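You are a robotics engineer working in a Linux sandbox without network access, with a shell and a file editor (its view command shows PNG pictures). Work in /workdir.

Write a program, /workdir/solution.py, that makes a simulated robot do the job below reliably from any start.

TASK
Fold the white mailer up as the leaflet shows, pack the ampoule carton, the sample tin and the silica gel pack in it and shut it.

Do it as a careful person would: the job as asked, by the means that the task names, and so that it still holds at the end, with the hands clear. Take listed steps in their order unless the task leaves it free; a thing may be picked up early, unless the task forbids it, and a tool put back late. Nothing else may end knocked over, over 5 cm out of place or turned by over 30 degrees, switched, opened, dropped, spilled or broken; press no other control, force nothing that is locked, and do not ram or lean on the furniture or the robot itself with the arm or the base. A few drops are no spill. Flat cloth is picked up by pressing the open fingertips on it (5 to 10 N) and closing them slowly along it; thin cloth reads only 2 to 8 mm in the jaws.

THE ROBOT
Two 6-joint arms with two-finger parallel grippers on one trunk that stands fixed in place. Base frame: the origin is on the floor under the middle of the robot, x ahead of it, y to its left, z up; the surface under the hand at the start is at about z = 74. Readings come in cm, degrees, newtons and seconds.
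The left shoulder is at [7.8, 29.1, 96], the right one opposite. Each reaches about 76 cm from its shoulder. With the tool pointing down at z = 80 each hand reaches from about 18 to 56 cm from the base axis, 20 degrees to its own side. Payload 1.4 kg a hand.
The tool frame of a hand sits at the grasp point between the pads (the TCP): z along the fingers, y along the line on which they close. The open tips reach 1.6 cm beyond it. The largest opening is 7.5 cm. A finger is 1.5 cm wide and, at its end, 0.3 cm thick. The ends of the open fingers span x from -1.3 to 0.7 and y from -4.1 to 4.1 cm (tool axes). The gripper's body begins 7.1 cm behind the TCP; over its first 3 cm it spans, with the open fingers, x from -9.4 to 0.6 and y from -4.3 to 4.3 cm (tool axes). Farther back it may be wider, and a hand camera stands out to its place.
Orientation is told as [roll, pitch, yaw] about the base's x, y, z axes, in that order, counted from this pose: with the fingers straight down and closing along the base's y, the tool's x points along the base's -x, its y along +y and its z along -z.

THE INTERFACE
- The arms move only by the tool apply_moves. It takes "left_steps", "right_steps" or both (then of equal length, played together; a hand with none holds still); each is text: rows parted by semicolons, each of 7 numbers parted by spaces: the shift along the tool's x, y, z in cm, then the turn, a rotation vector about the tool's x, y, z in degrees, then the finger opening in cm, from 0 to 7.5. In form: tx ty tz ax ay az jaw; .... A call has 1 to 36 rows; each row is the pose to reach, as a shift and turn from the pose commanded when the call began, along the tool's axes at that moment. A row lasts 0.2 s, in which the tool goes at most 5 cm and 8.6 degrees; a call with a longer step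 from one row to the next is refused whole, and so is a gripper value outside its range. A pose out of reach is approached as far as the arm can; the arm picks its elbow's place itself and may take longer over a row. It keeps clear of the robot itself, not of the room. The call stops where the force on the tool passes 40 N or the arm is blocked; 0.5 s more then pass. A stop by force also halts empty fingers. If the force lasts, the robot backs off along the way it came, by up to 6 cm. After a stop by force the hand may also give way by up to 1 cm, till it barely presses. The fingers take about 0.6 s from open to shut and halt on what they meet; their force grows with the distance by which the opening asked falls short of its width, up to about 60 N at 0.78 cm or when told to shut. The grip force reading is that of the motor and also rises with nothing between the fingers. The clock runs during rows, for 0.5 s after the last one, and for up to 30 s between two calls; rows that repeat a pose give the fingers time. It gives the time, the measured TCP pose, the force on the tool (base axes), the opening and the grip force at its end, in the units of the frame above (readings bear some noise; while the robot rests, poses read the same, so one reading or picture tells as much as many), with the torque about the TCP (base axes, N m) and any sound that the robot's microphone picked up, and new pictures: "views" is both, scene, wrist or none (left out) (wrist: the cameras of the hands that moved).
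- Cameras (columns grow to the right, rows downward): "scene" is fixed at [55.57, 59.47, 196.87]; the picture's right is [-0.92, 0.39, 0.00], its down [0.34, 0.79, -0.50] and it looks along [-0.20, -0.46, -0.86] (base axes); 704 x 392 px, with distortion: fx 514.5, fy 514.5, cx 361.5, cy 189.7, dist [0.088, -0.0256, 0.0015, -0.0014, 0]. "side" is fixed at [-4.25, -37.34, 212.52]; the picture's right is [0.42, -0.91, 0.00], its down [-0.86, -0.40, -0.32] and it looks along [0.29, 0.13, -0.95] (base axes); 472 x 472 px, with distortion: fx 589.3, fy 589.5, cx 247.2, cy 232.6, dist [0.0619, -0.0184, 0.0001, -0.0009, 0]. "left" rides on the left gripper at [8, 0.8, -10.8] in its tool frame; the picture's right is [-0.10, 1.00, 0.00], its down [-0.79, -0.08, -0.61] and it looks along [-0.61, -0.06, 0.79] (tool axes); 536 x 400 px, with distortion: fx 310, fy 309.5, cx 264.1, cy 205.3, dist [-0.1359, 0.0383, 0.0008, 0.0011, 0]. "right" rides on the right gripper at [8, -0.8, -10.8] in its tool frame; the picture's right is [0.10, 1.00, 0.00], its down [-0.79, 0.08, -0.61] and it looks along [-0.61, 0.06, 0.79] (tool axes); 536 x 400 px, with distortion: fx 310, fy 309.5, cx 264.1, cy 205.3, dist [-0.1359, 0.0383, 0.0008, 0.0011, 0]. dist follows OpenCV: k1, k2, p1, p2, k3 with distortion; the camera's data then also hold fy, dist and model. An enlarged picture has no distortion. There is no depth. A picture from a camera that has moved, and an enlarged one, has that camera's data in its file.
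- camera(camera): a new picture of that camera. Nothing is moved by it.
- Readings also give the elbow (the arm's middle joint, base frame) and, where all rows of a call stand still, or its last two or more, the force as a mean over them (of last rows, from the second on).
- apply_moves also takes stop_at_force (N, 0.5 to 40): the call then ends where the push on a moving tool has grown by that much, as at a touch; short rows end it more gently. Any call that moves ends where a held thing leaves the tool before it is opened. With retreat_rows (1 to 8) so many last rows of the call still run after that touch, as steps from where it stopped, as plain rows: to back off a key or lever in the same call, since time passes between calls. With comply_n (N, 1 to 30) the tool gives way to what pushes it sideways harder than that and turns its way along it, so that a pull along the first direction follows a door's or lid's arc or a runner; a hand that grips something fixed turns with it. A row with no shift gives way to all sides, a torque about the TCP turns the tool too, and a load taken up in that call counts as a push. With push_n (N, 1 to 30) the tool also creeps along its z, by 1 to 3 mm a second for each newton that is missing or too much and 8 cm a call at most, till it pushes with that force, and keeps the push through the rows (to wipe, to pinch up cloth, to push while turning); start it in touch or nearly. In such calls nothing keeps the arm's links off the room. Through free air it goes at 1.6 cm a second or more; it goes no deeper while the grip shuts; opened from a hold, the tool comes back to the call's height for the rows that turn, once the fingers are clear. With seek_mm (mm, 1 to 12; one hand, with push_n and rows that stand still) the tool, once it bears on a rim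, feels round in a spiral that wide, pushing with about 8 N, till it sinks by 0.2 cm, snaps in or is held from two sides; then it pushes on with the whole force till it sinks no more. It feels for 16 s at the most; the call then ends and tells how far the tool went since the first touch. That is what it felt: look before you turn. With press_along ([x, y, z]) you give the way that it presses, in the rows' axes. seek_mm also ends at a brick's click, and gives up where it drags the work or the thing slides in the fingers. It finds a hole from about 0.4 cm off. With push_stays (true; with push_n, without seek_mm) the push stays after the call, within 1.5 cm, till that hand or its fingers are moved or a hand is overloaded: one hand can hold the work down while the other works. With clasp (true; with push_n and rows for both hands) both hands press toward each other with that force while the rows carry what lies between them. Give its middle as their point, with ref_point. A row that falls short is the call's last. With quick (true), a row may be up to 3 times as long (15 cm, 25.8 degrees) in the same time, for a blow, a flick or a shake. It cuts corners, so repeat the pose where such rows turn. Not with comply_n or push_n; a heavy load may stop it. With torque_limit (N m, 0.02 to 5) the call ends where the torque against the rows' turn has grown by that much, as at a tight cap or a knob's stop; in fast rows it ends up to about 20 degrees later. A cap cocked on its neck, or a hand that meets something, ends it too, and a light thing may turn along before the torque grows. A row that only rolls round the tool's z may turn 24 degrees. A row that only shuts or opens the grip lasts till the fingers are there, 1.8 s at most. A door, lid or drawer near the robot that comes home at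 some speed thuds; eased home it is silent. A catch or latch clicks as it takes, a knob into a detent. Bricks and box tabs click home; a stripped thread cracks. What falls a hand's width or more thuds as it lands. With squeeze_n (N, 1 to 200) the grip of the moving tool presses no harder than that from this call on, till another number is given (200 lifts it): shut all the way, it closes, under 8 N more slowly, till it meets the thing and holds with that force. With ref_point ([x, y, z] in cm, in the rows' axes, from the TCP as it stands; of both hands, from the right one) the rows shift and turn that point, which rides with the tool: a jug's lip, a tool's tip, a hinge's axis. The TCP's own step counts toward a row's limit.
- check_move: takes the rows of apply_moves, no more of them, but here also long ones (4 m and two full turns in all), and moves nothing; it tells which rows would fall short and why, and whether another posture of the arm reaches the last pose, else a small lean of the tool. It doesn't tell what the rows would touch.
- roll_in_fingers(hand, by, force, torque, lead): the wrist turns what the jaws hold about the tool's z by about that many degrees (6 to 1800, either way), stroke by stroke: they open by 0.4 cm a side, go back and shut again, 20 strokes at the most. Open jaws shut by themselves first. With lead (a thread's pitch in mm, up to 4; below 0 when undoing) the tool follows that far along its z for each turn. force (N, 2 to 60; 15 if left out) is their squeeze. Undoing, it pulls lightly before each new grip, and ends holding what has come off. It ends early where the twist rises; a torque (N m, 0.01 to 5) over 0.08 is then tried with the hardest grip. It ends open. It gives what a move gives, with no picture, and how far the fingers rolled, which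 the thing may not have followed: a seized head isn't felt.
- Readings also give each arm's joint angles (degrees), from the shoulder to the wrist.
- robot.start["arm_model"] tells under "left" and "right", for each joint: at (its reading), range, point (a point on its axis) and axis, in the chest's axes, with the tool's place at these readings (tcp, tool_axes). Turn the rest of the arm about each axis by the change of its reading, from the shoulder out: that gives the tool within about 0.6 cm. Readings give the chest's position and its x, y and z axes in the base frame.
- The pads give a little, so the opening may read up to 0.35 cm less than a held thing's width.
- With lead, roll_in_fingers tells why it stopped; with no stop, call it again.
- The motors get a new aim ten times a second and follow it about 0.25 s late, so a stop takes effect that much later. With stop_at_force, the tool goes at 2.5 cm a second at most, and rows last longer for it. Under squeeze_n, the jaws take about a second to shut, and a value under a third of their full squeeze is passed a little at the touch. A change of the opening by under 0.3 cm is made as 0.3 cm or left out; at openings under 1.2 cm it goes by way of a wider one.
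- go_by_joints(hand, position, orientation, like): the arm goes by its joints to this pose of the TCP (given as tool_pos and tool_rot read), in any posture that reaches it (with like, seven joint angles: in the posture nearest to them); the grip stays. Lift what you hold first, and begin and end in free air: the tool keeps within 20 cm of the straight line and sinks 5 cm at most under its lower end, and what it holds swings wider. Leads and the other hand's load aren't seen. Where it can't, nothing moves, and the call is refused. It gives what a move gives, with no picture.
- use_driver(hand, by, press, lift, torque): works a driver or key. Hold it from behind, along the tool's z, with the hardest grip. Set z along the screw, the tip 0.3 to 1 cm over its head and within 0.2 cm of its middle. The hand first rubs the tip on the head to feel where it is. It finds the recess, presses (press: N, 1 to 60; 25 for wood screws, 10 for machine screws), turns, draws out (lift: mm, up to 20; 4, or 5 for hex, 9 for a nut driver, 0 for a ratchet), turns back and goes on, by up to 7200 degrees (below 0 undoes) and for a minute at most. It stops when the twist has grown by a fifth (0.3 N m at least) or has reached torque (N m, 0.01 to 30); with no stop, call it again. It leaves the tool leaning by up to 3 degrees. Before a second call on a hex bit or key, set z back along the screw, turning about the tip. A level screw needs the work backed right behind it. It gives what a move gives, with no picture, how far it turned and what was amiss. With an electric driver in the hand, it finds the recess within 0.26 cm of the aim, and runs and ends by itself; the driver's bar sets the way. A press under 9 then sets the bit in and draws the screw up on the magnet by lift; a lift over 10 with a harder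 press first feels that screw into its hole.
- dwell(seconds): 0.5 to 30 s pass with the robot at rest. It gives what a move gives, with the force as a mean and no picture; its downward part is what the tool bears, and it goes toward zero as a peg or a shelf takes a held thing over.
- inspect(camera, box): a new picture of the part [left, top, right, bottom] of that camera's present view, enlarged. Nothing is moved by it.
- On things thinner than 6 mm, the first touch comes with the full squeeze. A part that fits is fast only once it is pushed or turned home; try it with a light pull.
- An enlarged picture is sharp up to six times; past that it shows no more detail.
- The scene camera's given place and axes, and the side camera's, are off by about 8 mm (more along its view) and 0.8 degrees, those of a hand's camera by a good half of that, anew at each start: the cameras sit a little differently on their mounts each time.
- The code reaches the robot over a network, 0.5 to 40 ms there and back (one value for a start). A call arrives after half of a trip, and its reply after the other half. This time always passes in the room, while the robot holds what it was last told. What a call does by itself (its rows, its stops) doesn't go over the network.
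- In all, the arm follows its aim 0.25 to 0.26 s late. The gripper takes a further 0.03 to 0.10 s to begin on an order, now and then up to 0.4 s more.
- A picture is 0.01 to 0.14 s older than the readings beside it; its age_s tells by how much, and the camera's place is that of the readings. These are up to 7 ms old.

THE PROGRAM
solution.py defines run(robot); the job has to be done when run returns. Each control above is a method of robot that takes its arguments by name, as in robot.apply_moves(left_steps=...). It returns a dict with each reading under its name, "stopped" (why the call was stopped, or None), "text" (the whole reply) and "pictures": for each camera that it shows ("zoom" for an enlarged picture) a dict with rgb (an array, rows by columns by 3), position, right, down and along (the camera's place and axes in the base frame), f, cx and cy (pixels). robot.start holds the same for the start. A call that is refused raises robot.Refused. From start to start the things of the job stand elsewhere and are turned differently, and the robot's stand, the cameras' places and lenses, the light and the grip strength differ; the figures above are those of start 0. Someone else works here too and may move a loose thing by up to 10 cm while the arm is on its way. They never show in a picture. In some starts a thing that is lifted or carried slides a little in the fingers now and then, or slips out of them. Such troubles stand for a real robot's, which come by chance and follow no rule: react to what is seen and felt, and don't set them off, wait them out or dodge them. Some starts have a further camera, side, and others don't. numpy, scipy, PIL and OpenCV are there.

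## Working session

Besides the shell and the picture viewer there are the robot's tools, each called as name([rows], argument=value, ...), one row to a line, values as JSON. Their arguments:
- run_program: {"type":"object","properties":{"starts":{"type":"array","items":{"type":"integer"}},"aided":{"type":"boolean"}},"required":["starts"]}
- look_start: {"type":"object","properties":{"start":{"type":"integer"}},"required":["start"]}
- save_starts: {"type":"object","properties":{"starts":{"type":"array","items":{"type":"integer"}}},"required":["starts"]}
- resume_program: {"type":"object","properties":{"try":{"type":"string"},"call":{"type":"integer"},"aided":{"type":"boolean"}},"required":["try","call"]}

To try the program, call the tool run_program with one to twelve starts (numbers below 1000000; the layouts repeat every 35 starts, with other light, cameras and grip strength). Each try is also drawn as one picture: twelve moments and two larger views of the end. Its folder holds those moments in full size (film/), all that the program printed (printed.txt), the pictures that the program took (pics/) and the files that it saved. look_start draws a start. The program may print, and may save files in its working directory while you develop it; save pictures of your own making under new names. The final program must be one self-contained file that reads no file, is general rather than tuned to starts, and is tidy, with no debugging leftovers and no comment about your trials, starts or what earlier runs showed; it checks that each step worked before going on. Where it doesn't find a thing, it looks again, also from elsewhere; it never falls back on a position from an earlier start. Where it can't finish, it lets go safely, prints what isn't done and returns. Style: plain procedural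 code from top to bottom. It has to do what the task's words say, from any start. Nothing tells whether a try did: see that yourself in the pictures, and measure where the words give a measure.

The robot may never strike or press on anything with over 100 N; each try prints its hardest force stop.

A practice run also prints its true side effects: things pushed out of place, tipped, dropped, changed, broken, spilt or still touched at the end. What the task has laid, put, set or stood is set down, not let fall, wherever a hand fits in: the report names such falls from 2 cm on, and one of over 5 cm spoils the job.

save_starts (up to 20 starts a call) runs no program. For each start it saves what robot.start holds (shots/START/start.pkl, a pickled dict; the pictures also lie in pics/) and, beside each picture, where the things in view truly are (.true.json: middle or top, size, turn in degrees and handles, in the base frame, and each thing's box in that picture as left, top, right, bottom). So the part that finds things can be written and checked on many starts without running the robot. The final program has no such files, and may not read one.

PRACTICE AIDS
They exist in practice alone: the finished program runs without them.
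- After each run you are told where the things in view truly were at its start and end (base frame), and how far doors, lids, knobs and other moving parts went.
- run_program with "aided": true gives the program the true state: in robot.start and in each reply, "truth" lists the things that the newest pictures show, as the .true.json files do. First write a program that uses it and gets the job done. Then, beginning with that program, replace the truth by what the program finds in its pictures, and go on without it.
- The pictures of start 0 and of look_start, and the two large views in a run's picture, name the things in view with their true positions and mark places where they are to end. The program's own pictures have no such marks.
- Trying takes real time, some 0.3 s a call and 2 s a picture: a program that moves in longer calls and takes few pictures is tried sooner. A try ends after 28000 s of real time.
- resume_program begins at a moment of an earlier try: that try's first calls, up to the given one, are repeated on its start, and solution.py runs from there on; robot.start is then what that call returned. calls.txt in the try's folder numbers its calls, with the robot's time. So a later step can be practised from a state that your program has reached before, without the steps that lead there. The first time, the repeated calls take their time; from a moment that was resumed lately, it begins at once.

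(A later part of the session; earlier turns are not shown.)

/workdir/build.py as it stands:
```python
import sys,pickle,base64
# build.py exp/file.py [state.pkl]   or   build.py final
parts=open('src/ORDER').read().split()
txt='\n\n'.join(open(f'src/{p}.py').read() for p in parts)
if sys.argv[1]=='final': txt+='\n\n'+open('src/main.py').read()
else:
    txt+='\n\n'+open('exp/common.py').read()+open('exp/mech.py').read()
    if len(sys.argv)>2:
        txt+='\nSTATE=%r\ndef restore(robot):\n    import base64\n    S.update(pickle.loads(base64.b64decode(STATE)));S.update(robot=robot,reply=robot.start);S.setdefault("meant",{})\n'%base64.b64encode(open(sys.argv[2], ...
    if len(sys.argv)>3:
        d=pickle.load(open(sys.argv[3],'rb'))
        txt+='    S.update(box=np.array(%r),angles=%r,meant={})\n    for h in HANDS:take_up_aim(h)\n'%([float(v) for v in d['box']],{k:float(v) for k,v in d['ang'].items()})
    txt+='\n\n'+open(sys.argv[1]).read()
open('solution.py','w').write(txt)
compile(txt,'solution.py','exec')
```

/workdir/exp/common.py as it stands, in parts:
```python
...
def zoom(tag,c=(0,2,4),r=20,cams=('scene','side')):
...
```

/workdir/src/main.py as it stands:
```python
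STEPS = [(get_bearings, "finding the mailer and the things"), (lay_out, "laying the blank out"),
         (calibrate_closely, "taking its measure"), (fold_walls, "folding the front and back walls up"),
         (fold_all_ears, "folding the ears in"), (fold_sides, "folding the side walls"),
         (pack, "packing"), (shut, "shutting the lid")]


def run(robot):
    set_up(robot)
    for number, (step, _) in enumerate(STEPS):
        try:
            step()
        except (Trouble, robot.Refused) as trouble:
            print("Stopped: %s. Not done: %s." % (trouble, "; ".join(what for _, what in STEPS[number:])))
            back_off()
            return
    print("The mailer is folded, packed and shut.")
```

```bash
cd /workdir; grep -n -i "carton" runs/134_start1042/detail.txt | tail -5 | cut -c1-250; cat runs/134_start1042/printed.txt | tail -5 | cut -c1-200; ls runs/134_start1042/film
```

```text
2:   find_thing t25 carton True [ 52.3  35.5 -10.5] err [-0.2  0.2  0.2] tilt 0
63:   find_thing t617 carton True [52.3 35.7 -9. ] err [-0.2  0.3  1.4] tilt 0
64:   pick_up t623 ('carton', (0, 15, 0), 4.14, 74.61, array([-0.8,  0.4,  0.1]))
67:   set_down t639 ('carton', array([38.32, -0.67, 74.73]))
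32 raise_side/fold_side t520 [ 38.    0.9 -91.6] 394/522  feR90(true 96) beR90(true 96) 
DONE locked 10 t 863.0
00_0s.png
01_42s.png
02_76s.png
03_109s.png
04_158s.png
05_221s.png
06_276s.png
07_382s.png
08_532s.png
09_656s.png
10_771s.png
11_864s.png
```

View /workdir/runs/134_start1042/film.png

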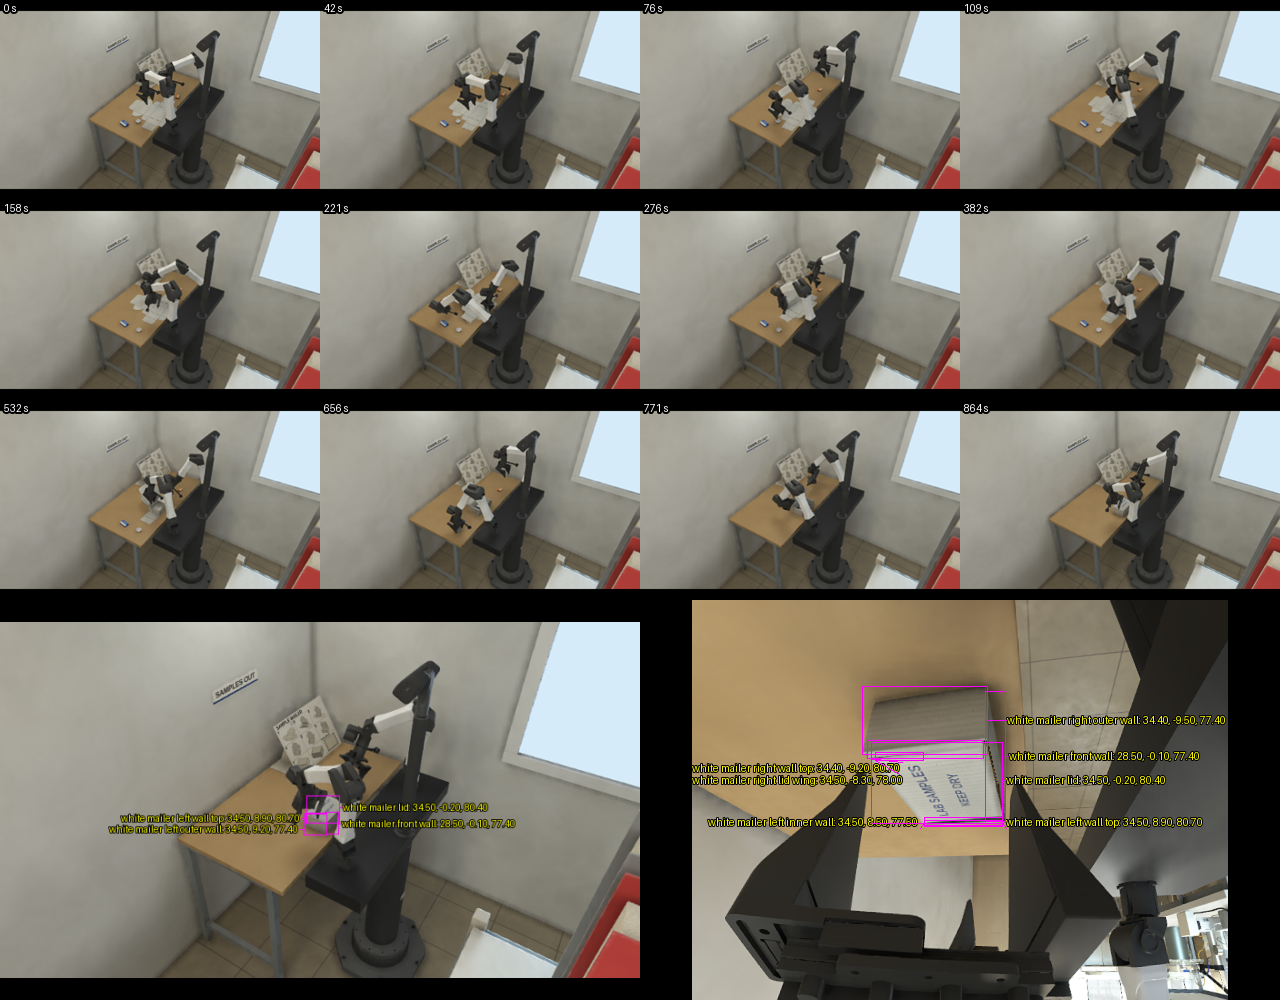

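```bash
cd /workdir; grep -n "def staged" -A28 exp/common.py exp/mech.py | cut -c1-220 | head -50; ls runs/134_start1042/pics | tail -8
```

```text
exp/mech.py:28:def staged(stages):
exp/mech.py-29-    try:
exp/mech.py-30-        for f in stages:f();S.pop('took',0);save_state(f.__name__);log('saved',f.__name__,S['reply']['time'])
exp/mech.py-31-        print('DONE locked',len(S['locked']),'t',S['reply']['time'])
exp/mech.py-32-    except Trouble as e:
exp/mech.py-33-        import traceback;print([(x.name,x.lineno) for x in traceback.extract_tb(e.__traceback__)][1:],e)
exp/mech.py-34-real_send=send
exp/mech.py-35-def trace(tag=''):
exp/mech.py-36-    if 'box' not in S:return
exp/mech.py-37-    T=truth();m=T.get('white mailer')
exp/mech.py-38-    st=[(f.function,f.lineno) for f in inspect.stack()[2:8] if f.function not in('move','send','<lambda>','g','until','staged')]
exp/mech.py-39-    ang=' '.join('%s%d'%(abbr(TNAMES[k]),round(t['now'])) for k,t in sorted(T.items()) if k in TNAMES and abs(t['now'])>2.5)
exp/mech.py-40-    e=true_box(T)+S.get('boxoff',0)-S['box'] if m else np.zeros(3);e[2]=wrap(e[2]);e[:2]=e[:2]@box_frame()[1][:2,:2]
exp/mech.py-41-    fmt=lambda v,d=1:','.join('%.*f'%(d,x) for x in v)
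exp/mech.py-42-    print('%.0f'%S['reply']['time'],'/'.join('%s:%d'%x for x in st[:2]),*['%s(%s|%s|%.1f,%.0f)'%(h[0].upper(),fmt(B(tip_pose(h)[0])),fmt(force(h)@box_frame()[1],0),S['reply'][h+'_width'],S['reply'][h+'_fin
exp/mech.py-43-def send(rows,**k):
exp/mech.py-44-    try: r=real_send(rows,**k);trace('' if r else 'TOUCH');return r
exp/mech.py-45-    except Trouble as e:
exp/mech.py-46-        trace('TROUBLE '+str(e)[:70])
exp/mech.py-47-        log('TROUBLE t',S['reply']['time'],[(f.function,f.lineno) for f in inspect.stack()[1:5]],[l[:300] for l in S['reply']['text'].split('\n') if 'out of reach' in l or 'stopped' in l],{h:(B(tip_pose(h)
exp/mech.py-48-def wshow(tag,names):
exp/mech.py-49-    T=truth(S['robot'].camera(camera='scene'));m=T['white mailer']
exp/mech.py-50-    print(tag,*[x for h in HANDS for x in(h[0],B(tip_pose(h)[0]).round(1),(force(h)@box_frame()[1]).round().astype(int))],' '.join('%s%d'%(abbr(TNAMES[k]),round(t['now'])) for k,t in T.items() if k in TNAM
exp/mech.py-51-TN={'carton':'ampoule carton','tin':'sample tin','gel pack':'silica gel pack'}
exp/mech.py-52-def spy(name,show=lambda a,r:r):
exp/mech.py-53-    f=globals()[name]
exp/mech.py-54-    def g(*a,**k):
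exp/mech.py-55-        try:r=f(*a,**k)
exp/mech.py-56-        except Trouble as e:log('  ',name,'TROUBLE',e);raise
637_zoom.json
637_zoom.png
638_left.json
638_left.png
639_right.json
639_right.png
640_zoom.json
640_zoom.png
```

```bash
cd /workdir; grep -n "def truth" -A8 exp/common.py | cut -c1-200; python3 - <<'E'
import glob,json
fs=sorted(glob.glob('runs/134_start1042/pics/*'))
print(len(fs),[f.split('/')[-1] for f in fs[-40:] if f.endswith('png')])
E
sed -n 60,80p runs/134_start1042/detail.txt | cut -c1-140
```

```text
3:def truth(reply=None):
4-    return {t['name'].replace('white mailer ',''):t for t in (reply or S['reply']).get('truth',[])}
5-def true_box(T):
6-    m=T['white mailer'];c=np.array(m['centre']);a0=m['yaw'];es=[0];ws=[20]
7-    for k,t in T.items():
8-        if 'outer wall' in k:
9-            d=np.array(t['pivot'])-c; sg=1 if 'right' in k else -1
10-            es.append(wrap(np.degrees(np.arctan2(sg*d[1],sg*d[0]))-a0));ws.append(d@d)
11-    return np.r_[c[:2],a0+np.average(es,weights=ws)]
402 ['569_right.png', '570_zoom.png', '582_left.png', '583_right.png', '584_zoom.png', '594_left.png', '595_right.png', '596_zoom.png', '605_left.png', '606_right.png', '607_zoom.png', '619_left.png', '620_right.png', '621_zoom.png', '635_left.png', '636_right.png', '637_zoom.png', '638_left.png', '639_right.png', '640_zoom.png']
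37 raise_side/fold_side t584 [ 37.8   0.7 -93.7] 216/346   [0.11 0.09 0.51] {'TL': 14, 'IL': 5, 'F': 88, 'feL': 90, 'OL': 90, 'feR': 90, 'be
38 fold_sides t607 [ 37.9   0.3 -91.8] 349/514 OL90 IL97  [0.08 0.07 0.33] {'TR': 81, 'TL': 81, 'WL': 23, 'feR': 90, 'OR': 90, 'IR': 98, 'fe
saved fold_sides 607.3
   find_thing t617 carton True [52.3 35.7 -9. ] err [-0.2  0.3  1.4] tilt 0
   pick_up t623 ('carton', (0, 15, 0), 4.14, 74.61, array([-0.8,  0.4,  0.1]))
39 pack_thing/pack t627 [ 37.9   0.3 -93.2] 351/455   [0.12 0.08 0.33] {'OL': 90, 'TL': 81, 'IL': 98, 'feL': 90, 'beL': 90, 'WL': 23, 'F': 8
40 pack_thing/pack t631 [ 37.9   0.3 -93. ] 520/674   [0.07 0.08 0.26] {'TR': 81, 'F': 89, 'B': 89, 'l': -36, 'IR': 98, 'TL': 81, 'OR': 90, 
   set_down t639 ('carton', array([38.32, -0.67, 74.73]))
41 pack t645 [ 37.7   0.4 -93.4] 379/513   [0.08 0.07 0.29] {'TR': 81, 'TL': 81, 'WL': 23, 'feR': 90, 'feL': 90, 'OR': 90, 'OL': 90, 'IR': 9
   find_thing t654 tin True [36.9 34.9  0. ] err [-0.3  0.1  0. ] tilt 0
   pick_up t659 ('tin', (0, 15, 0), 4.54, 74.6, array([-0.4, -0.8,  0.9]))
42 pack_thing/pack t665 [ 37.9   0.3 -93. ] 272/375   [0.11 0.1  0.37] {'OL': 90, 'TL': 81, 'IL': 98, 'beL': 90, 'feL': 90, 'WL': 23, 'B': 8
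43 pack_thing/pack t668 [ 37.8   0.3 -93.1] 430/540   [0.08 0.07 0.29] {'TL': 81, 'IL': 98, 'OL': 90, 'beL': 90, 'feL': 90, 'WL': 23, 'B': 8
   set_down t677 ('tin', array([38.39,  3.78, 74.73]))
44 pack t682 [ 37.8   0.3 -93.1] 365/510   [0.08 0.07 0.29] {'TL': 81, 'TR': 81, 'WL': 23, 'feL': 90, 'feR': 90, 'OL': 90, 'OR': 90, 'IL': 9
   find_thing t690 gel pack True [ 36.8 -34.9  91.5] err [ 0.4 -0.3  0.9] tilt 0
   pick_up t696 ('gel pack', (270, 15, 0), 4.94, 74.5, array([-0.8, -0.3,  1.1]))
45 pack_thing/pack t702 [ 37.8   0.4 -92.9] 345/406   [0.1  0.09 0.4 ] {'OR': 90, 'TR': 81, 'IR': 98, 'beR': 90, 'feR': 90, 'B': 89, 'F': 89
46 pack_thing/pack t705 [ 37.8   0.3 -92.8] 385/464   [0.08 0.08 0.31] {'TR': 81, 'IR': 98, 'OR': 90, 'beR': 90, 'feR': 90, 'B': 89, 'F': 89
   set_down t713 ('gel pack', array([37.94, -4.49, 74.73]))
47 pack t718 [ 37.8   0.3 -93.2] 357/489   [0.08 0.07 0.28] {'TR': 81, 'TL': 81, 'WL': 23, 'feR': 90, 'OR': 90, 'feL': 90, 'IR': 98, 'OL': 9
```

```bash
cd /workdir; python3 - <<'E'
import glob
from PIL import Image
fs=[f for f in sorted(glob.glob('runs/134_start1042/pics/*zoom.png'))]
print([f.split('/')[-1] for f in fs[-12:]])
ims=[Image.open(f).convert('RGB') for f in (fs[-9],fs[-7],fs[-1])]
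ims=[i.resize((420,int(420*i.height/i.width))) for i in ims]
o=Image.new('RGB',(1260,max(i.height for i in ims)))
for k,i in enumerate(ims):o.paste(i,(420*k,0))
o.save('tmp/v.png')
E
```

```text
['533_zoom.png', '537_zoom.png', '547_zoom.png', '552_zoom.png', '560_zoom.png', '570_zoom.png', '584_zoom.png', '596_zoom.png', '607_zoom.png', '621_zoom.png', '637_zoom.png', '640_zoom.png']
```

View /workdir/tmp/v.png

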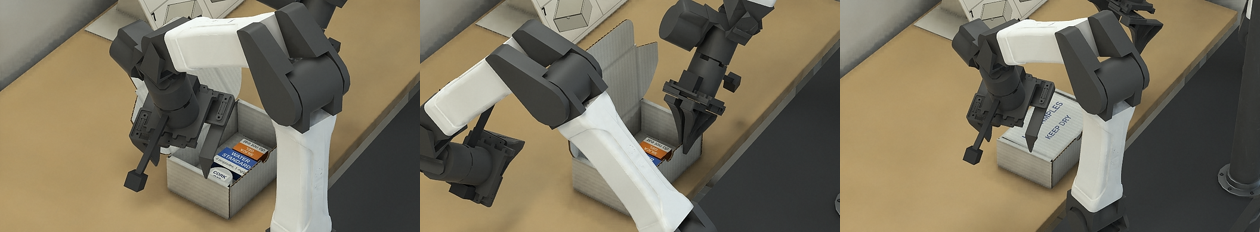

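```bash
cd /workdir; python3 build.py final; python3 tools/unused.py; wc solution.py; cmp solution.py tmp/final_133.py && echo same
```

```text
unused fn run
[]
undefined []
max line 136
  2270  14368 106802 solution.py
same
```

run_program(starts=[2000,2001,2002,2003,2004,2005,2006,2007,2008,2009,2010,2011])

```text
start 2000: the program ran to its end; ended at 823 s after 550 calls; force stops 0; side effects: none; picture: runs/135_start2000/film.png
truly, at the start (base frame, cm): white mailer middle [35.9, -1.3, 74.1], turned -77.0 degrees; ampoule carton middle [27.2, 26.9, 74.8], turned 8.0 degrees; white mailer inside top [36.3, -1.3, 74.3], turned -77.0 degrees; sample tin middle [35.2, 38.1, 74.8], turned -43.0 degrees; silica gel pack middle [27.6, -31.3, 74.8], turned 17.0 degrees; white mailer right front ear middle [29.7, -14.7, 74.1], turned to -0.0 degrees (shut 90.0, open 0.0); white mailer front wall middle [27.0, -3.4, 74.1], turned to 0.0 degrees (shut 90.0, open 0.0); white mailer right outer wall middle [38.7, -13.6, 74.1], turned to -0.0 degrees (shut 90.0, open 0.0); white mailer right wall top middle [39.5, -17.1, 74.1], turned to 0.0 degrees (shut 90.0, open 0.0); white mailer right inner wall middle [40.3, -20.6, 74.1], turned to 0.0 degrees (shut 90.0, open 0.0); white mailer left wall top middle [32.3, 14.4, 74.1], turned to 0.0 degrees (shut 90.0, open 0.0); white mailer left inner wall middle [31.5, 17.9, 74.1], turned to 0.0 degrees (shut 90.0, open 0.0); white mailer right back ear middle [47.3, -10.7, 74.1], turned to 0.0 degrees (shut 90.0, open 0.0); white mailer back wall middle [44.8, 0.7, 74.1], turned to -0.0 degrees (shut 90.0, open 0.0); white mailer left outer wall middle [33.1, 10.9, 74.1], turned to -0.0 degrees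 (shut 90.0, open 0.0); white mailer left front ear middle [24.5, 8.0, 74.1], turned to -0.0 degrees (shut 90.0, open 0.0)
truly, at the end (base frame, cm): white mailer middle [35.3, 0.2, 74.1], turned -90.0 degrees; ampoule carton middle [35.7, -0.7, 75.1], turned 1.0 degrees; white mailer inside top [35.7, 0.2, 74.3], turned -90.0 degrees; sample tin middle [35.4, 4.0, 75.1], turned -153.0 degrees; white mailer left wall top middle [35.3, 9.3, 80.7], turned to 81.5 degrees (shut 90.0, open 0.0); white mailer right wall top middle [35.4, -8.8, 80.7], turned to 81.9 degrees (shut 90.0, open 0.0); white mailer right front ear middle [32.1, -8.8, 77.3], turned to 89.5 degrees (shut 90.0, open 0.0); white mailer left outer wall middle [35.3, 9.6, 77.4], turned to 89.6 degrees (shut 90.0, open 0.0); white mailer left front ear middle [32.0, 9.2, 77.3], turned to 89.5 degrees (shut 90.0, open 0.0); white mailer left lid wing middle [35.4, 8.5, 78.0], turned to 89.2 degrees (shut 90.0, open 0.0); white mailer right outer wall middle [35.4, -9.1, 77.4], turned to 89.6 degrees (shut 90.0, open 0.0); white mailer left inner wall middle [35.3, 8.9, 77.6], turned to 97.8 degrees (shut 90.0, open 0.0); white mailer right lid wing middle [35.5, -7.9, 78.0], turned to 91.3 degrees (shut 90.0, open 0.0); white mailer right inner wall middle [35.4, -8.4, 77.5], turned to 97.4 degrees (shut 90.0, open 0.0); white mailer left back ear middle [38.5, 9.3, 77.2], turned to 89.5 degrees (shut 90.0, open 0.0); white mailer lid middle [35.4, 0.2, 80.4], turned to 91.2 degrees (shut 90.0, open 0.0)
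truly, parts that move: white mailer right front ear turns from 90 (shut) to 0 (open) degrees: -0 at the start, -75.8 to 154 on the way, 89.5 at the end; white mailer front wall turns from 90 (shut) to 0 (open) degrees: 0 at the start, 0 to 160.7 on the way, 89.3 at the end; white mailer right outer wall turns from 90 (shut) to 0 (open) degrees: -0 at the start, -0 to 90.4 on the way, 89.6 at the end; white mailer right wall top turns from 90 (shut) to 0 (open) degrees: 0 at the start, 0 to 99 on the way, 81.9 at the end; white mailer right inner wall turns from 90 (shut) to 0 (open) degrees: 0 at the start, 0 to 99.9 on the way, 97.4 at the end; white mailer left wall top turns from 90 (shut) to 0 (open) degrees: 0 at the start, -0.1 to 99.2 on the way, 81.5 at the end; white mailer left inner wall turns from 90 (shut) to 0 (open) degrees: 0 at the start, -0.1 to 109.5 on the way, 97.8 at the end; white mailer right back ear turns from 90 (shut) to 0 (open) degrees: 0 at the start, -78.8 to 150.5 on the way, 89.5 at the end
The mailer is folded, packed and shut.

start 2001: the program ran to its end; ended at 951 s after 643 calls; force stops 1, the hardest at 40 N; side effects: none; picture: runs/135_start2001/film.png
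truly, at the start (base frame, cm): white mailer middle [33.2, 6.2, 74.1], turned -159.0 degrees; ampoule carton middle [25.1, 27.0, 74.8], turned -23.0 degrees; white mailer inside top [33.3, 5.8, 74.3], turned -159.0 degrees; sample tin middle [52.0, 25.6, 74.8], turned -148.0 degrees; silica gel pack middle [26.7, -29.8, 74.8], turned -104.0 degrees; white mailer front wall middle [29.9, 14.7, 74.1], turned to 0.0 degrees (shut 90.0, open 0.0); white mailer left front ear middle [40.7, 18.8, 74.1], turned to -0.0 degrees (shut 90.0, open 0.0); white mailer right back ear middle [25.6, -6.4, 74.1], turned to 0.0 degrees (shut 90.0, open 0.0); white mailer right outer wall middle [21.4, 1.6, 74.1], turned to -0.0 degrees (shut 90.0, open 0.0); white mailer back wall middle [36.5, -2.4, 74.1], turned to -0.0 degrees (shut 90.0, open 0.0); white mailer right wall top middle [18.1, 0.3, 74.1], turned to -0.0 degrees (shut 90.0, open 0.0); white mailer right lid wing middle [29.9, -14.6, 74.1], turned to 0.0 degrees (shut 90.0, open 0.0); white mailer right inner wall middle [14.8, -1.0, 74.1], turned to -0.0 degrees (shut 90.0, open 0.0); white mailer left outer wall middle [44.9, 10.7, 74.1], turned to -0.0 degrees (shut 90.0, open 0.0); white mailer lid middle [39.7, -10.8, 74.1], turned to -0.0 degrees (shut 90.0, open 0.0); white mailer right front ear middle [19.1, 10.4, 74.1], turned to -0.0 degrees (shut 90.0, open 0.0)
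truly, at the end (base frame, cm): white mailer middle [34.9, 3.1, 74.1], turned -89.0 degrees; white mailer inside top [35.3, 3.1, 74.3], turned -89.0 degrees; silica gel pack middle [35.2, -1.9, 75.1], turned 1.0 degrees; white mailer left wall top middle [34.8, 12.1, 80.7], turned to 82.2 degrees (shut 90.0, open 0.0); white mailer right wall top middle [35.0, -5.9, 80.7], turned to 82.4 degrees (shut 90.0, open 0.0); white mailer left outer wall middle [34.8, 12.5, 77.4], turned to 89.6 degrees (shut 90.0, open 0.0); white mailer left front ear middle [31.5, 12.1, 77.3], turned to 89.5 degrees (shut 90.0, open 0.0); white mailer right front ear middle [31.7, -5.9, 77.3], turned to 89.5 degrees (shut 90.0, open 0.0); white mailer left lid wing middle [34.8, 11.3, 78.0], turned to 89.1 degrees (shut 90.0, open 0.0); white mailer left inner wall middle [34.8, 11.8, 77.5], turned to 97.1 degrees (shut 90.0, open 0.0); white mailer right outer wall middle [35.0, -6.2, 77.4], turned to 89.6 degrees (shut 90.0, open 0.0); white mailer right lid wing middle [35.0, -5.0, 78.0], turned to 91.6 degrees (shut 90.0, open 0.0); white mailer right inner wall middle [35.0, -5.5, 77.5], turned to 96.9 degrees (shut 90.0, open 0.0); white mailer left back ear middle [38.0, 12.2, 77.2], turned to 89.5 degrees (shut 90.0, open 0.0); white mailer right back ear middle [38.2, -5.9, 77.2], turned to 89.5 degrees (shut 90.0, open 0.0); white mailer lid middle [34.9, 3.1, 80.4], turned to 91.2 degrees (shut 90.0, open 0.0)
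truly, parts that move: white mailer front wall turns from 90 (shut) to 0 (open) degrees: 0 at the start, 0 to 161.1 on the way, 89.3 at the end; white mailer left front ear turns from 90 (shut) to 0 (open) degrees: -0 at the start, -77.2 to 151.5 on the way, 89.5 at the end; white mailer right back ear turns from 90 (shut) to 0 (open) degrees: 0 at the start, -76.1 to 150.3 on the way, 89.5 at the end; white mailer right outer wall turns from 90 (shut) to 0 (open) degrees: -0 at the start, -0 to 91.9 on the way, 89.6 at the end; white mailer back wall turns from 90 (shut) to 0 (open) degrees: -0 at the start, -0.6 to 160.7 on the way, 91.1 at the end; white mailer right wall top turns from 90 (shut) to 0 (open) degrees: -0 at the start, -0.1 to 99.2 on the way, 82.4 at the end; white mailer right lid wing turns from 90 (shut) to 0 (open) degrees: 0 at the start, -0.2 to 172 on the way, 91.6 at the end; white mailer right inner wall turns from 90 (shut) to 0 (open) degrees: -0 at the start, -0 to 105 on the way, 96.9 at the end
folding the right side: stopped in row 4 (right hand): the force on the tool passed its limit at 40 N (the readings are from after the stop); the commanded pose is now the measured one
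The mailer is folded, packed and shut.

start 2002: the program ran to its end; ended at 871 s after 581 calls; force stops 0; side effects: none; picture: runs/135_start2002/film.png
truly, at the start (base frame, cm): white mailer middle [30.2, 10.3, 74.1], turned -104.0 degrees; ampoule carton middle [54.9, 26.9, 74.8], turned 107.0 degrees; white mailer inside top [30.6, 10.2, 74.3], turned -104.0 degrees; sample tin middle [40.1, 41.4, 74.8], turned 130.0 degrees; silica gel pack middle [33.8, -24.9, 74.8], turned 64.0 degrees; white mailer right wall top middle [26.2, -5.4, 74.1], turned to 0.0 degrees (shut 90.0, open 0.0); white mailer right outer wall middle [27.1, -1.9, 74.1], turned to -0.0 degrees (shut 90.0, open 0.0); white mailer right inner wall middle [25.3, -8.8, 74.1], turned to 0.0 degrees (shut 90.0, open 0.0); white mailer right front ear middle [18.6, 1.3, 74.1], turned to -0.0 degrees (shut 90.0, open 0.0); white mailer right back ear middle [36.1, -3.2, 74.1], turned to 0.0 degrees (shut 90.0, open 0.0); white mailer front wall middle [21.4, 12.6, 74.1], turned to 0.0 degrees (shut 90.0, open 0.0); white mailer back wall middle [39.1, 8.0, 74.1], turned to -0.0 degrees (shut 90.0, open 0.0); white mailer right lid wing middle [45.2, -4.5, 74.1], turned to 0.0 degrees (shut 90.0, open 0.0); white mailer left inner wall middle [35.2, 29.4, 74.1], turned to 0.0 degrees (shut 90.0, open 0.0); white mailer left wall top middle [34.3, 26.0, 74.1], turned to 0.0 degrees (shut 90.0, open 0.0); white mailer left outer wall middle [33.4, 22.5, 74.1], turned to -0.0 degrees (shut 90.0, open 0.0)
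truly, at the end (base frame, cm): white mailer middle [34.9, 2.4, 74.1], turned -89.0 degrees; ampoule carton middle [34.9, 1.2, 75.1], turned -179.0 degrees; white mailer inside top [35.3, 2.4, 74.3], turned -89.0 degrees; sample tin middle [34.9, 5.7, 75.1], turned 20.0 degrees; silica gel pack middle [35.2, -2.9, 75.1], turned -179.0 degrees; white mailer right wall top middle [35.0, -6.6, 80.7], turned to 81.1 degrees (shut 90.0, open 0.0); white mailer left wall top middle [34.8, 11.4, 80.7], turned to 81.8 degrees (shut 90.0, open 0.0); white mailer left front ear middle [31.5, 11.4, 77.3], turned to 89.5 degrees (shut 90.0, open 0.0); white mailer right outer wall middle [35.0, -6.9, 77.4], turned to 89.6 degrees (shut 90.0, open 0.0); white mailer left outer wall middle [34.8, 11.8, 77.4], turned to 89.6 degrees (shut 90.0, open 0.0); white mailer right lid wing middle [35.1, -5.7, 78.0], turned to 91.8 degrees (shut 90.0, open 0.0); white mailer right inner wall middle [35.0, -6.2, 77.6], turned to 98.2 degrees (shut 90.0, open 0.0); white mailer left lid wing middle [34.9, 10.6, 78.0], turned to 90.6 degrees (shut 90.0, open 0.0); white mailer left inner wall middle [34.8, 11.0, 77.5], turned to 97.5 degrees (shut 90.0, open 0.0); white mailer left back ear middle [38.0, 11.4, 77.2], turned to 89.5 degrees (shut 90.0, open 0.0); white mailer right back ear middle [38.2, -6.6, 77.2], turned to 89.5 degrees (shut 90.0, open 0.0)
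truly, parts that move: white mailer right wall top turns from 90 (shut) to 0 (open) degrees: 0 at the start, -0.2 to 99.1 on the way, 81.1 at the end; white mailer right outer wall turns from 90 (shut) to 0 (open) degrees: -0 at the start, -0 to 92 on the way, 89.6 at the end; white mailer right inner wall turns from 90 (shut) to 0 (open) degrees: 0 at the start, 0 to 108.5 on the way, 98.2 at the end; white mailer right front ear turns from 90 (shut) to 0 (open) degrees: -0 at the start, -75.1 to 156.3 on the way, 89.5 at the end; white mailer right back ear turns from 90 (shut) to 0 (open) degrees: 0 at the start, -78.8 to 151 on the way, 89.5 at the end; white mailer front wall turns from 90 (shut) to 0 (open) degrees: 0 at the start, 0 to 160.4 on the way, 89.2 at the end; white mailer back wall turns from 90 (shut) to 0 (open) degrees: -0 at the start, -0.5 to 161.8 on the way, 91.1 at the end; white mailer right lid wing turns from 90 (shut) to 0 (open) degrees: 0 at the start, -1.4 to 172 on the way, 91.8 at the end
The mailer is folded, packed and shut.

start 2003: the program ran to its end; ended at 926 s after 622 calls; force stops 0; side effects: none; picture: runs/135_start2003/film.png
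truly, at the start (base frame, cm): white mailer middle [42.6, -8.8, 74.1], turned -71.0 degrees; ampoule carton middle [59.3, 24.4, 74.8], turned 74.0 degrees; white mailer inside top [43.0, -8.7, 74.3], turned -71.0 degrees; sample tin middle [45.1, 20.1, 74.8], turned -27.0 degrees; silica gel pack middle [44.2, -42.7, 74.8], turned 162.0 degrees; white mailer right front ear middle [37.8, -22.7, 74.1], turned to -0.0 degrees (shut 90.0, open 0.0); white mailer front wall middle [34.0, -11.7, 74.1], turned to 0.0 degrees (shut 90.0, open 0.0); white mailer right outer wall middle [46.7, -20.7, 74.1], turned to -0.0 degrees (shut 90.0, open 0.0); white mailer right wall top middle [47.8, -24.1, 74.1], turned to 0.0 degrees (shut 90.0, open 0.0); white mailer right inner wall middle [49.0, -27.4, 74.1], turned to 0.0 degrees (shut 90.0, open 0.0); white mailer left front ear middle [30.3, -0.7, 74.1], turned to -0.0 degrees (shut 90.0, open 0.0); white mailer right back ear middle [54.9, -16.9, 74.1], turned to 0.0 degrees (shut 90.0, open 0.0); white mailer back wall middle [51.3, -5.8, 74.1], turned to -0.0 degrees (shut 90.0, open 0.0); white mailer left outer wall middle [38.5, 3.1, 74.1], turned to -0.0 degrees (shut 90.0, open 0.0); white mailer left wall top middle [37.4, 6.5, 74.1], turned to 0.0 degrees (shut 90.0, open 0.0); white mailer left back ear middle [47.4, 5.1, 74.1], turned to 0.0 degrees (shut 90.0, open 0.0)
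truly, at the end (base frame, cm): white mailer middle [37.5, 0.1, 74.1], turned -89.0 degrees; ampoule carton middle [37.5, -1.0, 75.1], turned 3.0 degrees; white mailer inside top [37.9, 0.2, 74.3], turned -89.0 degrees; sample tin middle [37.4, 3.5, 75.1], turned -98.0 degrees; silica gel pack middle [37.7, -5.2, 75.1], turned -178.0 degrees; white mailer left wall top middle [37.3, 9.2, 80.7], turned to 81.7 degrees (shut 90.0, open 0.0); white mailer right wall top middle [37.7, -8.9, 80.7], turned to 82.2 degrees (shut 90.0, open 0.0); white mailer left outer wall middle [37.3, 9.5, 77.4], turned to 89.6 degrees (shut 90.0, open 0.0); white mailer left front ear middle [34.0, 9.1, 77.3], turned to 89.5 degrees (shut 90.0, open 0.0); white mailer right front ear middle [34.4, -8.9, 77.3], turned to 89.5 degrees (shut 90.0, open 0.0); white mailer left lid wing middle [37.4, 8.3, 78.0], turned to 90.7 degrees (shut 90.0, open 0.0); white mailer left inner wall middle [37.3, 8.8, 77.5], turned to 97.6 degrees (shut 90.0, open 0.0); white mailer right outer wall middle [37.7, -9.2, 77.4], turned to 89.6 degrees (shut 90.0, open 0.0); white mailer right lid wing middle [37.7, -8.0, 78.0], turned to 91.0 degrees (shut 90.0, open 0.0); white mailer right inner wall middle [37.7, -8.5, 77.5], turned to 97.1 degrees (shut 90.0, open 0.0); white mailer left back ear middle [40.5, 9.2, 77.2], turned to 89.5 degrees (shut 90.0, open 0.0)
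truly, parts that move: white mailer right front ear turns from 90 (shut) to 0 (open) degrees: -0 at the start, -76.9 to 156.2 on the way, 89.5 at the end; white mailer front wall turns from 90 (shut) to 0 (open) degrees: 0 at the start, 0 to 161 on the way, 89.3 at the end; white mailer right outer wall turns from 90 (shut) to 0 (open) degrees: -0 at the start, -0 to 90.4 on the way, 89.6 at the end; white mailer right wall top turns from 90 (shut) to 0 (open) degrees: 0 at the start, 0 to 99 on the way, 82.2 at the end; white mailer right inner wall turns from 90 (shut) to 0 (open) degrees: 0 at the start, 0 to 108.9 on the way, 97.1 at the end; white mailer left front ear turns from 90 (shut) to 0 (open) degrees: -0 at the start, -76.9 to 154.3 on the way, 89.5 at the end; white mailer right back ear turns from 90 (shut) to 0 (open) degrees: 0 at the start, -78.8 to 147.3 on the way, 89.5 at the end; white mailer back wall turns from 90 (shut) to 0 (open) degrees: -0 at the start, -0.4 to 161.8 on the way, 91.1 at the end
The mailer is folded, packed and shut.

start 2004: the program ran to its end; ended at 860 s after 580 calls; force stops 0; side effects: none; picture: runs/135_start2004/film.png
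truly, at the start (base frame, cm): white mailer middle [36.5, 11.2, 74.1], turned -101.0 degrees; ampoule carton middle [66.8, 21.1, 74.8], turned -53.0 degrees; white mailer inside top [36.9, 11.2, 74.3], turned -101.0 degrees; sample tin middle [44.6, 40.7, 74.8], turned -179.0 degrees; silica gel pack middle [34.1, -19.3, 74.8], turned 119.0 degrees; white mailer right wall top middle [33.4, -4.6, 74.1], turned to 0.0 degrees (shut 90.0, open 0.0); white mailer right front ear middle [25.4, 1.6, 74.1], turned to -0.0 degrees (shut 90.0, open 0.0); white mailer right inner wall middle [32.7, -8.1, 74.1], turned to 0.0 degrees (shut 90.0, open 0.0); white mailer right outer wall middle [34.1, -1.1, 74.1], turned to -0.0 degrees (shut 90.0, open 0.0); white mailer right back ear middle [43.1, -1.9, 74.1], turned to 0.0 degrees (shut 90.0, open 0.0); white mailer left front ear middle [30.0, 24.4, 74.1], turned to -0.0 degrees (shut 90.0, open 0.0); white mailer front wall middle [27.6, 13.0, 74.1], turned to 0.0 degrees (shut 90.0, open 0.0); white mailer left outer wall middle [39.0, 23.6, 74.1], turned to -0.0 degrees (shut 90.0, open 0.0); white mailer left wall top middle [39.7, 27.1, 74.1], turned to 0.0 degrees (shut 90.0, open 0.0); white mailer left inner wall middle [40.4, 30.6, 74.1], turned to 0.0 degrees (shut 90.0, open 0.0); white mailer back wall middle [45.5, 9.5, 74.1], turned to -0.0 degrees (shut 90.0, open 0.0)
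truly, at the end (base frame, cm): white mailer middle [35.9, 2.7, 74.1], turned -92.0 degrees; ampoule carton middle [35.9, 1.6, 75.1], turned -1.0 degrees; white mailer inside top [36.3, 2.7, 74.3], turned -92.0 degrees; sample tin middle [36.3, 6.3, 75.1], turned 70.0 degrees; silica gel pack middle [36.1, -2.7, 75.1], turned 180.0 degrees; white mailer left wall top middle [36.2, 11.7, 80.7], turned to 81.4 degrees (shut 90.0, open 0.0); white mailer right wall top middle [35.6, -6.3, 80.7], turned to 80.6 degrees (shut 90.0, open 0.0); white mailer left front ear middle [32.9, 11.8, 77.3], turned to 89.5 degrees (shut 90.0, open 0.0); white mailer left outer wall middle [36.2, 12.1, 77.4], turned to 89.6 degrees (shut 90.0, open 0.0); white mailer left lid wing middle [36.2, 10.8, 78.0], turned to 92.6 degrees (shut 90.0, open 0.0); white mailer left inner wall middle [36.2, 11.4, 77.6], turned to 97.9 degrees (shut 90.0, open 0.0); white mailer right front ear middle [32.3, -6.2, 77.3], turned to 89.5 degrees (shut 90.0, open 0.0); white mailer right outer wall middle [35.6, -6.6, 77.4], turned to 89.6 degrees (shut 90.0, open 0.0); white mailer right lid wing middle [35.7, -5.4, 78.0], turned to 91.4 degrees (shut 90.0, open 0.0); white mailer right inner wall middle [35.6, -5.9, 77.6], turned to 98.7 degrees (shut 90.0, open 0.0); white mailer left back ear middle [39.4, 11.6, 77.2], turned to 89.5 degrees (shut 90.0, open 0.0)
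truly, parts that move: white mailer right wall top turns from 90 (shut) to 0 (open) degrees: 0 at the start, -0.2 to 99.2 on the way, 80.6 at the end; white mailer right front ear turns from 90 (shut) to 0 (open) degrees: -0 at the start, -76.9 to 153.8 on the way, 89.5 at the end; white mailer right inner wall turns from 90 (shut) to 0 (open) degrees: 0 at the start, 0 to 109.7 on the way, 98.7 at the end; white mailer right outer wall turns from 90 (shut) to 0 (open) degrees: -0 at the start, -0 to 90.5 on the way, 89.6 at the end; white mailer right back ear turns from 90 (shut) to 0 (open) degrees: 0 at the start, -76.8 to 150.7 on the way, 89.5 at the end; white mailer left front ear turns from 90 (shut) to 0 (open) degrees: -0 at the start, -76.9 to 154.3 on the way, 89.5 at the end; white mailer front wall turns from 90 (shut) to 0 (open) degrees: 0 at the start, 0 to 161 on the way, 89.3 at the end; white mailer left outer wall turns from 90 (shut) to 0 (open) degrees: -0 at the start, -0.1 to 90.4 on the way, 89.6 at the end
The mailer is folded, packed and shut.

start 2005: the program ran to its end; ended at 963 s after 644 calls; force stops 0; side effects: none; picture: runs/135_start2005/film.png
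truly, at the start (base frame, cm): white mailer middle [46.7, -12.4, 74.1], turned 138.0 degrees; ampoule carton middle [44.2, 25.3, 74.8], turned -15.0 degrees; white mailer inside top [46.5, -12.7, 74.3], turned 138.0 degrees; sample tin middle [53.2, 15.8, 74.8], turned -66.0 degrees; silica gel pack middle [50.9, -43.1, 74.8], turned 45.0 degrees; white mailer lid middle [34.6, -25.9, 74.1], turned to -0.0 degrees (shut 90.0, open 0.0); white mailer back wall middle [40.6, -19.2, 74.1], turned to -0.0 degrees (shut 90.0, open 0.0); white mailer right lid wing middle [26.7, -18.8, 74.1], turned to 0.0 degrees (shut 90.0, open 0.0); white mailer right back ear middle [32.1, -11.3, 74.1], turned to 0.0 degrees (shut 90.0, open 0.0); white mailer tuck flap middle [28.9, -32.3, 74.1], turned to -0.0 degrees (shut 90.0, open 0.0); white mailer left lid wing middle [42.5, -33.0, 74.1], turned to 0.0 degrees (shut 90.0, open 0.0); white mailer left back ear middle [49.4, -26.9, 74.1], turned to 0.0 degrees (shut 90.0, open 0.0); white mailer right outer wall middle [37.4, -4.0, 74.1], turned to -0.0 degrees (shut 90.0, open 0.0); white mailer left outer wall middle [56.1, -20.8, 74.1], turned to -0.0 degrees (shut 90.0, open 0.0); white mailer right wall top middle [34.7, -1.6, 74.1], turned to -0.0 degrees (shut 90.0, open 0.0); white mailer left wall top middle [58.8, -23.2, 74.1], turned to 0.0 degrees (shut 90.0, open 0.0)
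truly, at the end (base frame, cm): white mailer middle [37.8, -0.5, 74.1], turned -88.0 degrees; ampoule carton middle [37.9, -1.4, 75.1], turned 4.0 degrees; white mailer inside top [38.2, -0.4, 74.3], turned -88.0 degrees; sample tin middle [37.7, 3.3, 75.1], turned -135.0 degrees; silica gel pack middle [38.4, -5.7, 75.1], turned -178.0 degrees; white mailer left wall top middle [37.5, 8.6, 80.7], turned to 82.5 degrees (shut 90.0, open 0.0); white mailer right wall top middle [38.0, -9.5, 80.7], turned to 82.1 degrees (shut 90.0, open 0.0); white mailer right front ear middle [34.7, -9.6, 77.3], turned to 89.5 degrees (shut 90.0, open 0.0); white mailer left front ear middle [34.2, 8.5, 77.3], turned to 89.5 degrees (shut 90.0, open 0.0); white mailer left outer wall middle [37.5, 8.9, 77.4], turned to 89.6 degrees (shut 90.0, open 0.0); white mailer left lid wing middle [37.6, 7.8, 78.1], turned to 89.2 degrees (shut 90.0, open 0.0); white mailer right outer wall middle [38.0, -9.8, 77.4], turned to 89.6 degrees (shut 90.0, open 0.0); white mailer left inner wall middle [37.5, 8.2, 77.5], turned to 96.8 degrees (shut 90.0, open 0.0); white mailer right lid wing middle [38.1, -8.6, 78.1], turned to 91.0 degrees (shut 90.0, open 0.0); white mailer right inner wall middle [38.0, -9.1, 77.5], turned to 97.2 degrees (shut 90.0, open 0.0); white mailer left back ear middle [40.7, 8.6, 77.2], turned to 89.5 degrees (shut 90.0, open 0.0)
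truly, parts that move: white mailer lid turns from 90 (shut) to 0 (open) degrees: -0 at the start, -72.4 to 91.4 on the way, 90.6 at the end; white mailer back wall turns from 90 (shut) to 0 (open) degrees: -0 at the start, -0.4 to 161.4 on the way, 90.9 at the end; white mailer right lid wing turns from 90 (shut) to 0 (open) degrees: 0 at the start, 0 to 172 on the way, 91 at the end; white mailer right back ear turns from 90 (shut) to 0 (open) degrees: 0 at the start, -78.2 to 149 on the way, 89.5 at the end; white mailer tuck flap turns from 90 (shut) to 0 (open) degrees: -0 at the start, -0.5 to 128.6 on the way, 89.1 at the end; white mailer left lid wing turns from 90 (shut) to 0 (open) degrees: 0 at the start, 0 to 172 on the way, 89.2 at the end; white mailer left back ear turns from 90 (shut) to 0 (open) degrees: 0 at the start, -78.2 to 151.5 on the way, 89.5 at the end; white mailer right outer wall turns from 90 (shut) to 0 (open) degrees: -0 at the start, -0 to 91.5 on the way, 89.6 at the end
The mailer is folded, packed and shut.

start 2006: the program ran to its end; ended at 837 s after 574 calls; force stops 0; side effects: none; picture: runs/135_start2006/film.png
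truly, at the start (base frame, cm): white mailer middle [40.5, 8.2, 74.1], turned -119.0 degrees; ampoule carton middle [25.6, 27.2, 74.8], turned 30.0 degrees; white mailer inside top [40.8, 8.0, 74.3], turned -119.0 degrees; sample tin middle [42.7, 32.8, 74.8], turned 59.0 degrees; silica gel pack middle [31.4, -31.3, 74.8], turned -13.0 degrees; white mailer left front ear middle [38.3, 22.8, 74.1], turned to -0.0 degrees (shut 90.0, open 0.0); white mailer left outer wall middle [46.6, 19.2, 74.1], turned to -0.0 degrees (shut 90.0, open 0.0); white mailer left wall top middle [48.4, 22.3, 74.1], turned to 0.0 degrees (shut 90.0, open 0.0); white mailer left inner wall middle [50.1, 25.4, 74.1], turned to 0.0 degrees (shut 90.0, open 0.0); white mailer front wall middle [32.5, 12.7, 74.1], turned to 0.0 degrees (shut 90.0, open 0.0); white mailer right wall top middle [32.5, -5.9, 74.1], turned to 0.0 degrees (shut 90.0, open 0.0); white mailer right inner wall middle [30.8, -9.0, 74.1], turned to 0.0 degrees (shut 90.0, open 0.0); white mailer right front ear middle [26.9, 2.5, 74.1], turned to -0.0 degrees (shut 90.0, open 0.0); white mailer right outer wall middle [34.3, -2.8, 74.1], turned to -0.0 degrees (shut 90.0, open 0.0); white mailer left back ear middle [54.0, 13.9, 74.1], turned to 0.0 degrees (shut 90.0, open 0.0); white mailer right back ear middle [42.6, -6.3, 74.1], turned to 0.0 degrees (shut 90.0, open 0.0)
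truly, at the end (base frame, cm): white mailer middle [35.4, 3.1, 74.1], turned -88.0 degrees; sample tin middle [35.2, 6.9, 75.1], turned -30.0 degrees; white mailer left wall top middle [35.1, 12.1, 80.7], turned to 82.4 degrees (shut 90.0, open 0.0); white mailer right wall top middle [35.7, -6.0, 80.7], turned to 82.1 degrees (shut 90.0, open 0.0); white mailer left outer wall middle [35.0, 12.4, 77.4], turned to 89.6 degrees (shut 90.0, open 0.0); white mailer left front ear middle [31.7, 11.9, 77.3], turned to 89.5 degrees (shut 90.0, open 0.0); white mailer left lid wing middle [35.2, 11.3, 78.0], turned to 89.9 degrees (shut 90.0, open 0.0); white mailer left inner wall middle [35.1, 11.7, 77.5], turned to 96.9 degrees (shut 90.0, open 0.0); white mailer right outer wall middle [35.8, -6.3, 77.4], turned to 89.6 degrees (shut 90.0, open 0.0); white mailer right lid wing middle [35.8, -5.1, 78.0], turned to 91.7 degrees (shut 90.0, open 0.0); white mailer right inner wall middle [35.7, -5.6, 77.5], turned to 97.2 degrees (shut 90.0, open 0.0); white mailer left back ear middle [38.3, 12.2, 77.2], turned to 89.5 degrees (shut 90.0, open 0.0); white mailer lid middle [35.4, 3.1, 80.4], turned to 91.1 degrees (shut 90.0, open 0.0); white mailer front wall middle [29.5, 2.8, 77.4], turned to 89.2 degrees (shut 90.0, open 0.0); white mailer tuck flap middle [29.8, 2.8, 77.3], turned to 88.5 degrees (shut 90.0, open 0.0); white mailer back wall middle [41.2, 3.3, 77.4], turned to 91.2 degrees (shut 90.0, open 0.0)
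truly, parts that move: white mailer left front ear turns from 90 (shut) to 0 (open) degrees: -0 at the start, -76.4 to 151.4 on the way, 89.5 at the end; white mailer left outer wall turns from 90 (shut) to 0 (open) degrees: -0 at the start, -0.3 to 90.4 on the way, 89.6 at the end; white mailer left wall top turns from 90 (shut) to 0 (open) degrees: 0 at the start, 0 to 99.3 on the way, 82.4 at the end; white mailer left inner wall turns from 90 (shut) to 0 (open) degrees: 0 at the start, 0 to 107.8 on the way, 96.9 at the end; white mailer front wall turns from 90 (shut) to 0 (open) degrees: 0 at the start, 0 to 160.9 on the way, 89.2 at the end; white mailer right wall top turns from 90 (shut) to 0 (open) degrees: 0 at the start, 0 to 99 on the way, 82.1 at the end; white mailer right inner wall turns from 90 (shut) to 0 (open) degrees: 0 at the start, 0 to 107.6 on the way, 97.2 at the end; white mailer right front ear turns from 90 (shut) to 0 (open) degrees: -0 at the start, -76.4 to 156.5 on the way, 89.5 at the end
The mailer is folded, packed and shut.

start 2007: the program ran to its end; ended at 836 s after 570 calls; force stops 0; side effects: none; picture: runs/135_start2007/film.png
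truly, at the start (base frame, cm): white mailer middle [28.0, -6.7, 74.1], turned -107.0 degrees; ampoule carton middle [41.6, 30.7, 74.8], turned -13.0 degrees; white mailer inside top [28.3, -6.9, 74.3], turned -107.0 degrees; sample tin middle [53.1, 16.3, 74.8], turned -75.0 degrees; silica gel pack middle [28.1, -46.6, 74.8], turned 58.0 degrees; white mailer right back ear middle [33.3, -20.5, 74.1], turned to 0.0 degrees (shut 90.0, open 0.0); white mailer right lid wing middle [42.3, -22.1, 74.1], turned to 0.0 degrees (shut 90.0, open 0.0); white mailer back wall middle [36.7, -9.4, 74.1], turned to -0.0 degrees (shut 90.0, open 0.0); white mailer right outer wall middle [24.3, -18.8, 74.1], turned to -0.0 degrees (shut 90.0, open 0.0); white mailer lid middle [45.3, -12.0, 74.1], turned to -0.0 degrees (shut 90.0, open 0.0); white mailer left inner wall middle [33.6, 12.1, 74.1], turned to 0.0 degrees (shut 90.0, open 0.0); white mailer left wall top middle [32.6, 8.8, 74.1], turned to 0.0 degrees (shut 90.0, open 0.0); white mailer right wall top middle [23.3, -22.2, 74.1], turned to 0.0 degrees (shut 90.0, open 0.0); white mailer left outer wall middle [31.6, 5.3, 74.1], turned to -0.0 degrees (shut 90.0, open 0.0); white mailer left front ear middle [22.7, 7.0, 74.1], turned to -0.0 degrees (shut 90.0, open 0.0); white mailer right inner wall middle [22.3, -25.6, 74.1], turned to 0.0 degrees (shut 90.0, open 0.0)
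truly, at the end (base frame, cm): white mailer middle [34.9, 0.3, 74.1], turned -91.0 degrees; ampoule carton middle [35.3, -0.7, 75.1], turned 0.0 degrees; white mailer inside top [35.3, 0.3, 74.3], turned -91.0 degrees; sample tin middle [35.3, 4.0, 75.1], turned -167.0 degrees; silica gel pack middle [35.3, -4.9, 75.1], turned 179.0 degrees; white mailer left wall top middle [35.0, 9.4, 80.7], turned to 80.9 degrees (shut 90.0, open 0.0); white mailer right wall top middle [34.7, -8.7, 80.7], turned to 82.5 degrees (shut 90.0, open 0.0); white mailer left front ear middle [31.7, 9.4, 77.3], turned to 89.5 degrees (shut 90.0, open 0.0); white mailer left outer wall middle [35.0, 9.7, 77.4], turned to 89.6 degrees (shut 90.0, open 0.0); white mailer left lid wing middle [35.0, 8.6, 78.1], turned to 89.7 degrees (shut 90.0, open 0.0); white mailer left inner wall middle [35.0, 9.0, 77.6], turned to 98.4 degrees (shut 90.0, open 0.0); white mailer right front ear middle [31.4, -8.6, 77.3], turned to 89.5 degrees (shut 90.0, open 0.0); white mailer right outer wall middle [34.7, -9.0, 77.4], turned to 89.6 degrees (shut 90.0, open 0.0); white mailer right lid wing middle [34.8, -7.8, 78.1], turned to 91.6 degrees (shut 90.0, open 0.0); white mailer right inner wall middle [34.7, -8.3, 77.5], turned to 96.8 degrees (shut 90.0, open 0.0); white mailer left back ear middle [38.2, 9.3, 77.2], turned to 89.5 degrees (shut 90.0, open 0.0)
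truly, parts that move: white mailer right back ear turns from 90 (shut) to 0 (open) degrees: 0 at the start, -77.7 to 148.7 on the way, 89.5 at the end; white mailer right lid wing turns from 90 (shut) to 0 (open) degrees: 0 at the start, 0 to 172 on the way, 91.6 at the end; white mailer back wall turns from 90 (shut) to 0 (open) degrees: -0 at the start, -0.5 to 161.2 on the way, 91.1 at the end; white mailer right outer wall turns from 90 (shut) to 0 (open) degrees: -0 at the start, -0 to 90.5 on the way, 89.6 at the end; white mailer lid turns from 90 (shut) to 0 (open) degrees: -0 at the start, -71.5 to 91.2 on the way, 89.9 at the end; white mailer left inner wall turns from 90 (shut) to 0 (open) degrees: 0 at the start, 0 to 108.2 on the way, 98.4 at the end; white mailer left wall top turns from 90 (shut) to 0 (open) degrees: 0 at the start, -0.1 to 98.9 on the way, 80.9 at the end; white mailer right wall top turns from 90 (shut) to 0 (open) degrees: 0 at the start, 0 to 99.2 on the way, 82.5 at the end
The mailer is folded, packed and shut.

start 2008: the program ran to its end; ended at 905 s after 615 calls; force stops 0; side effects: none; picture: runs/135_start2008/film.png
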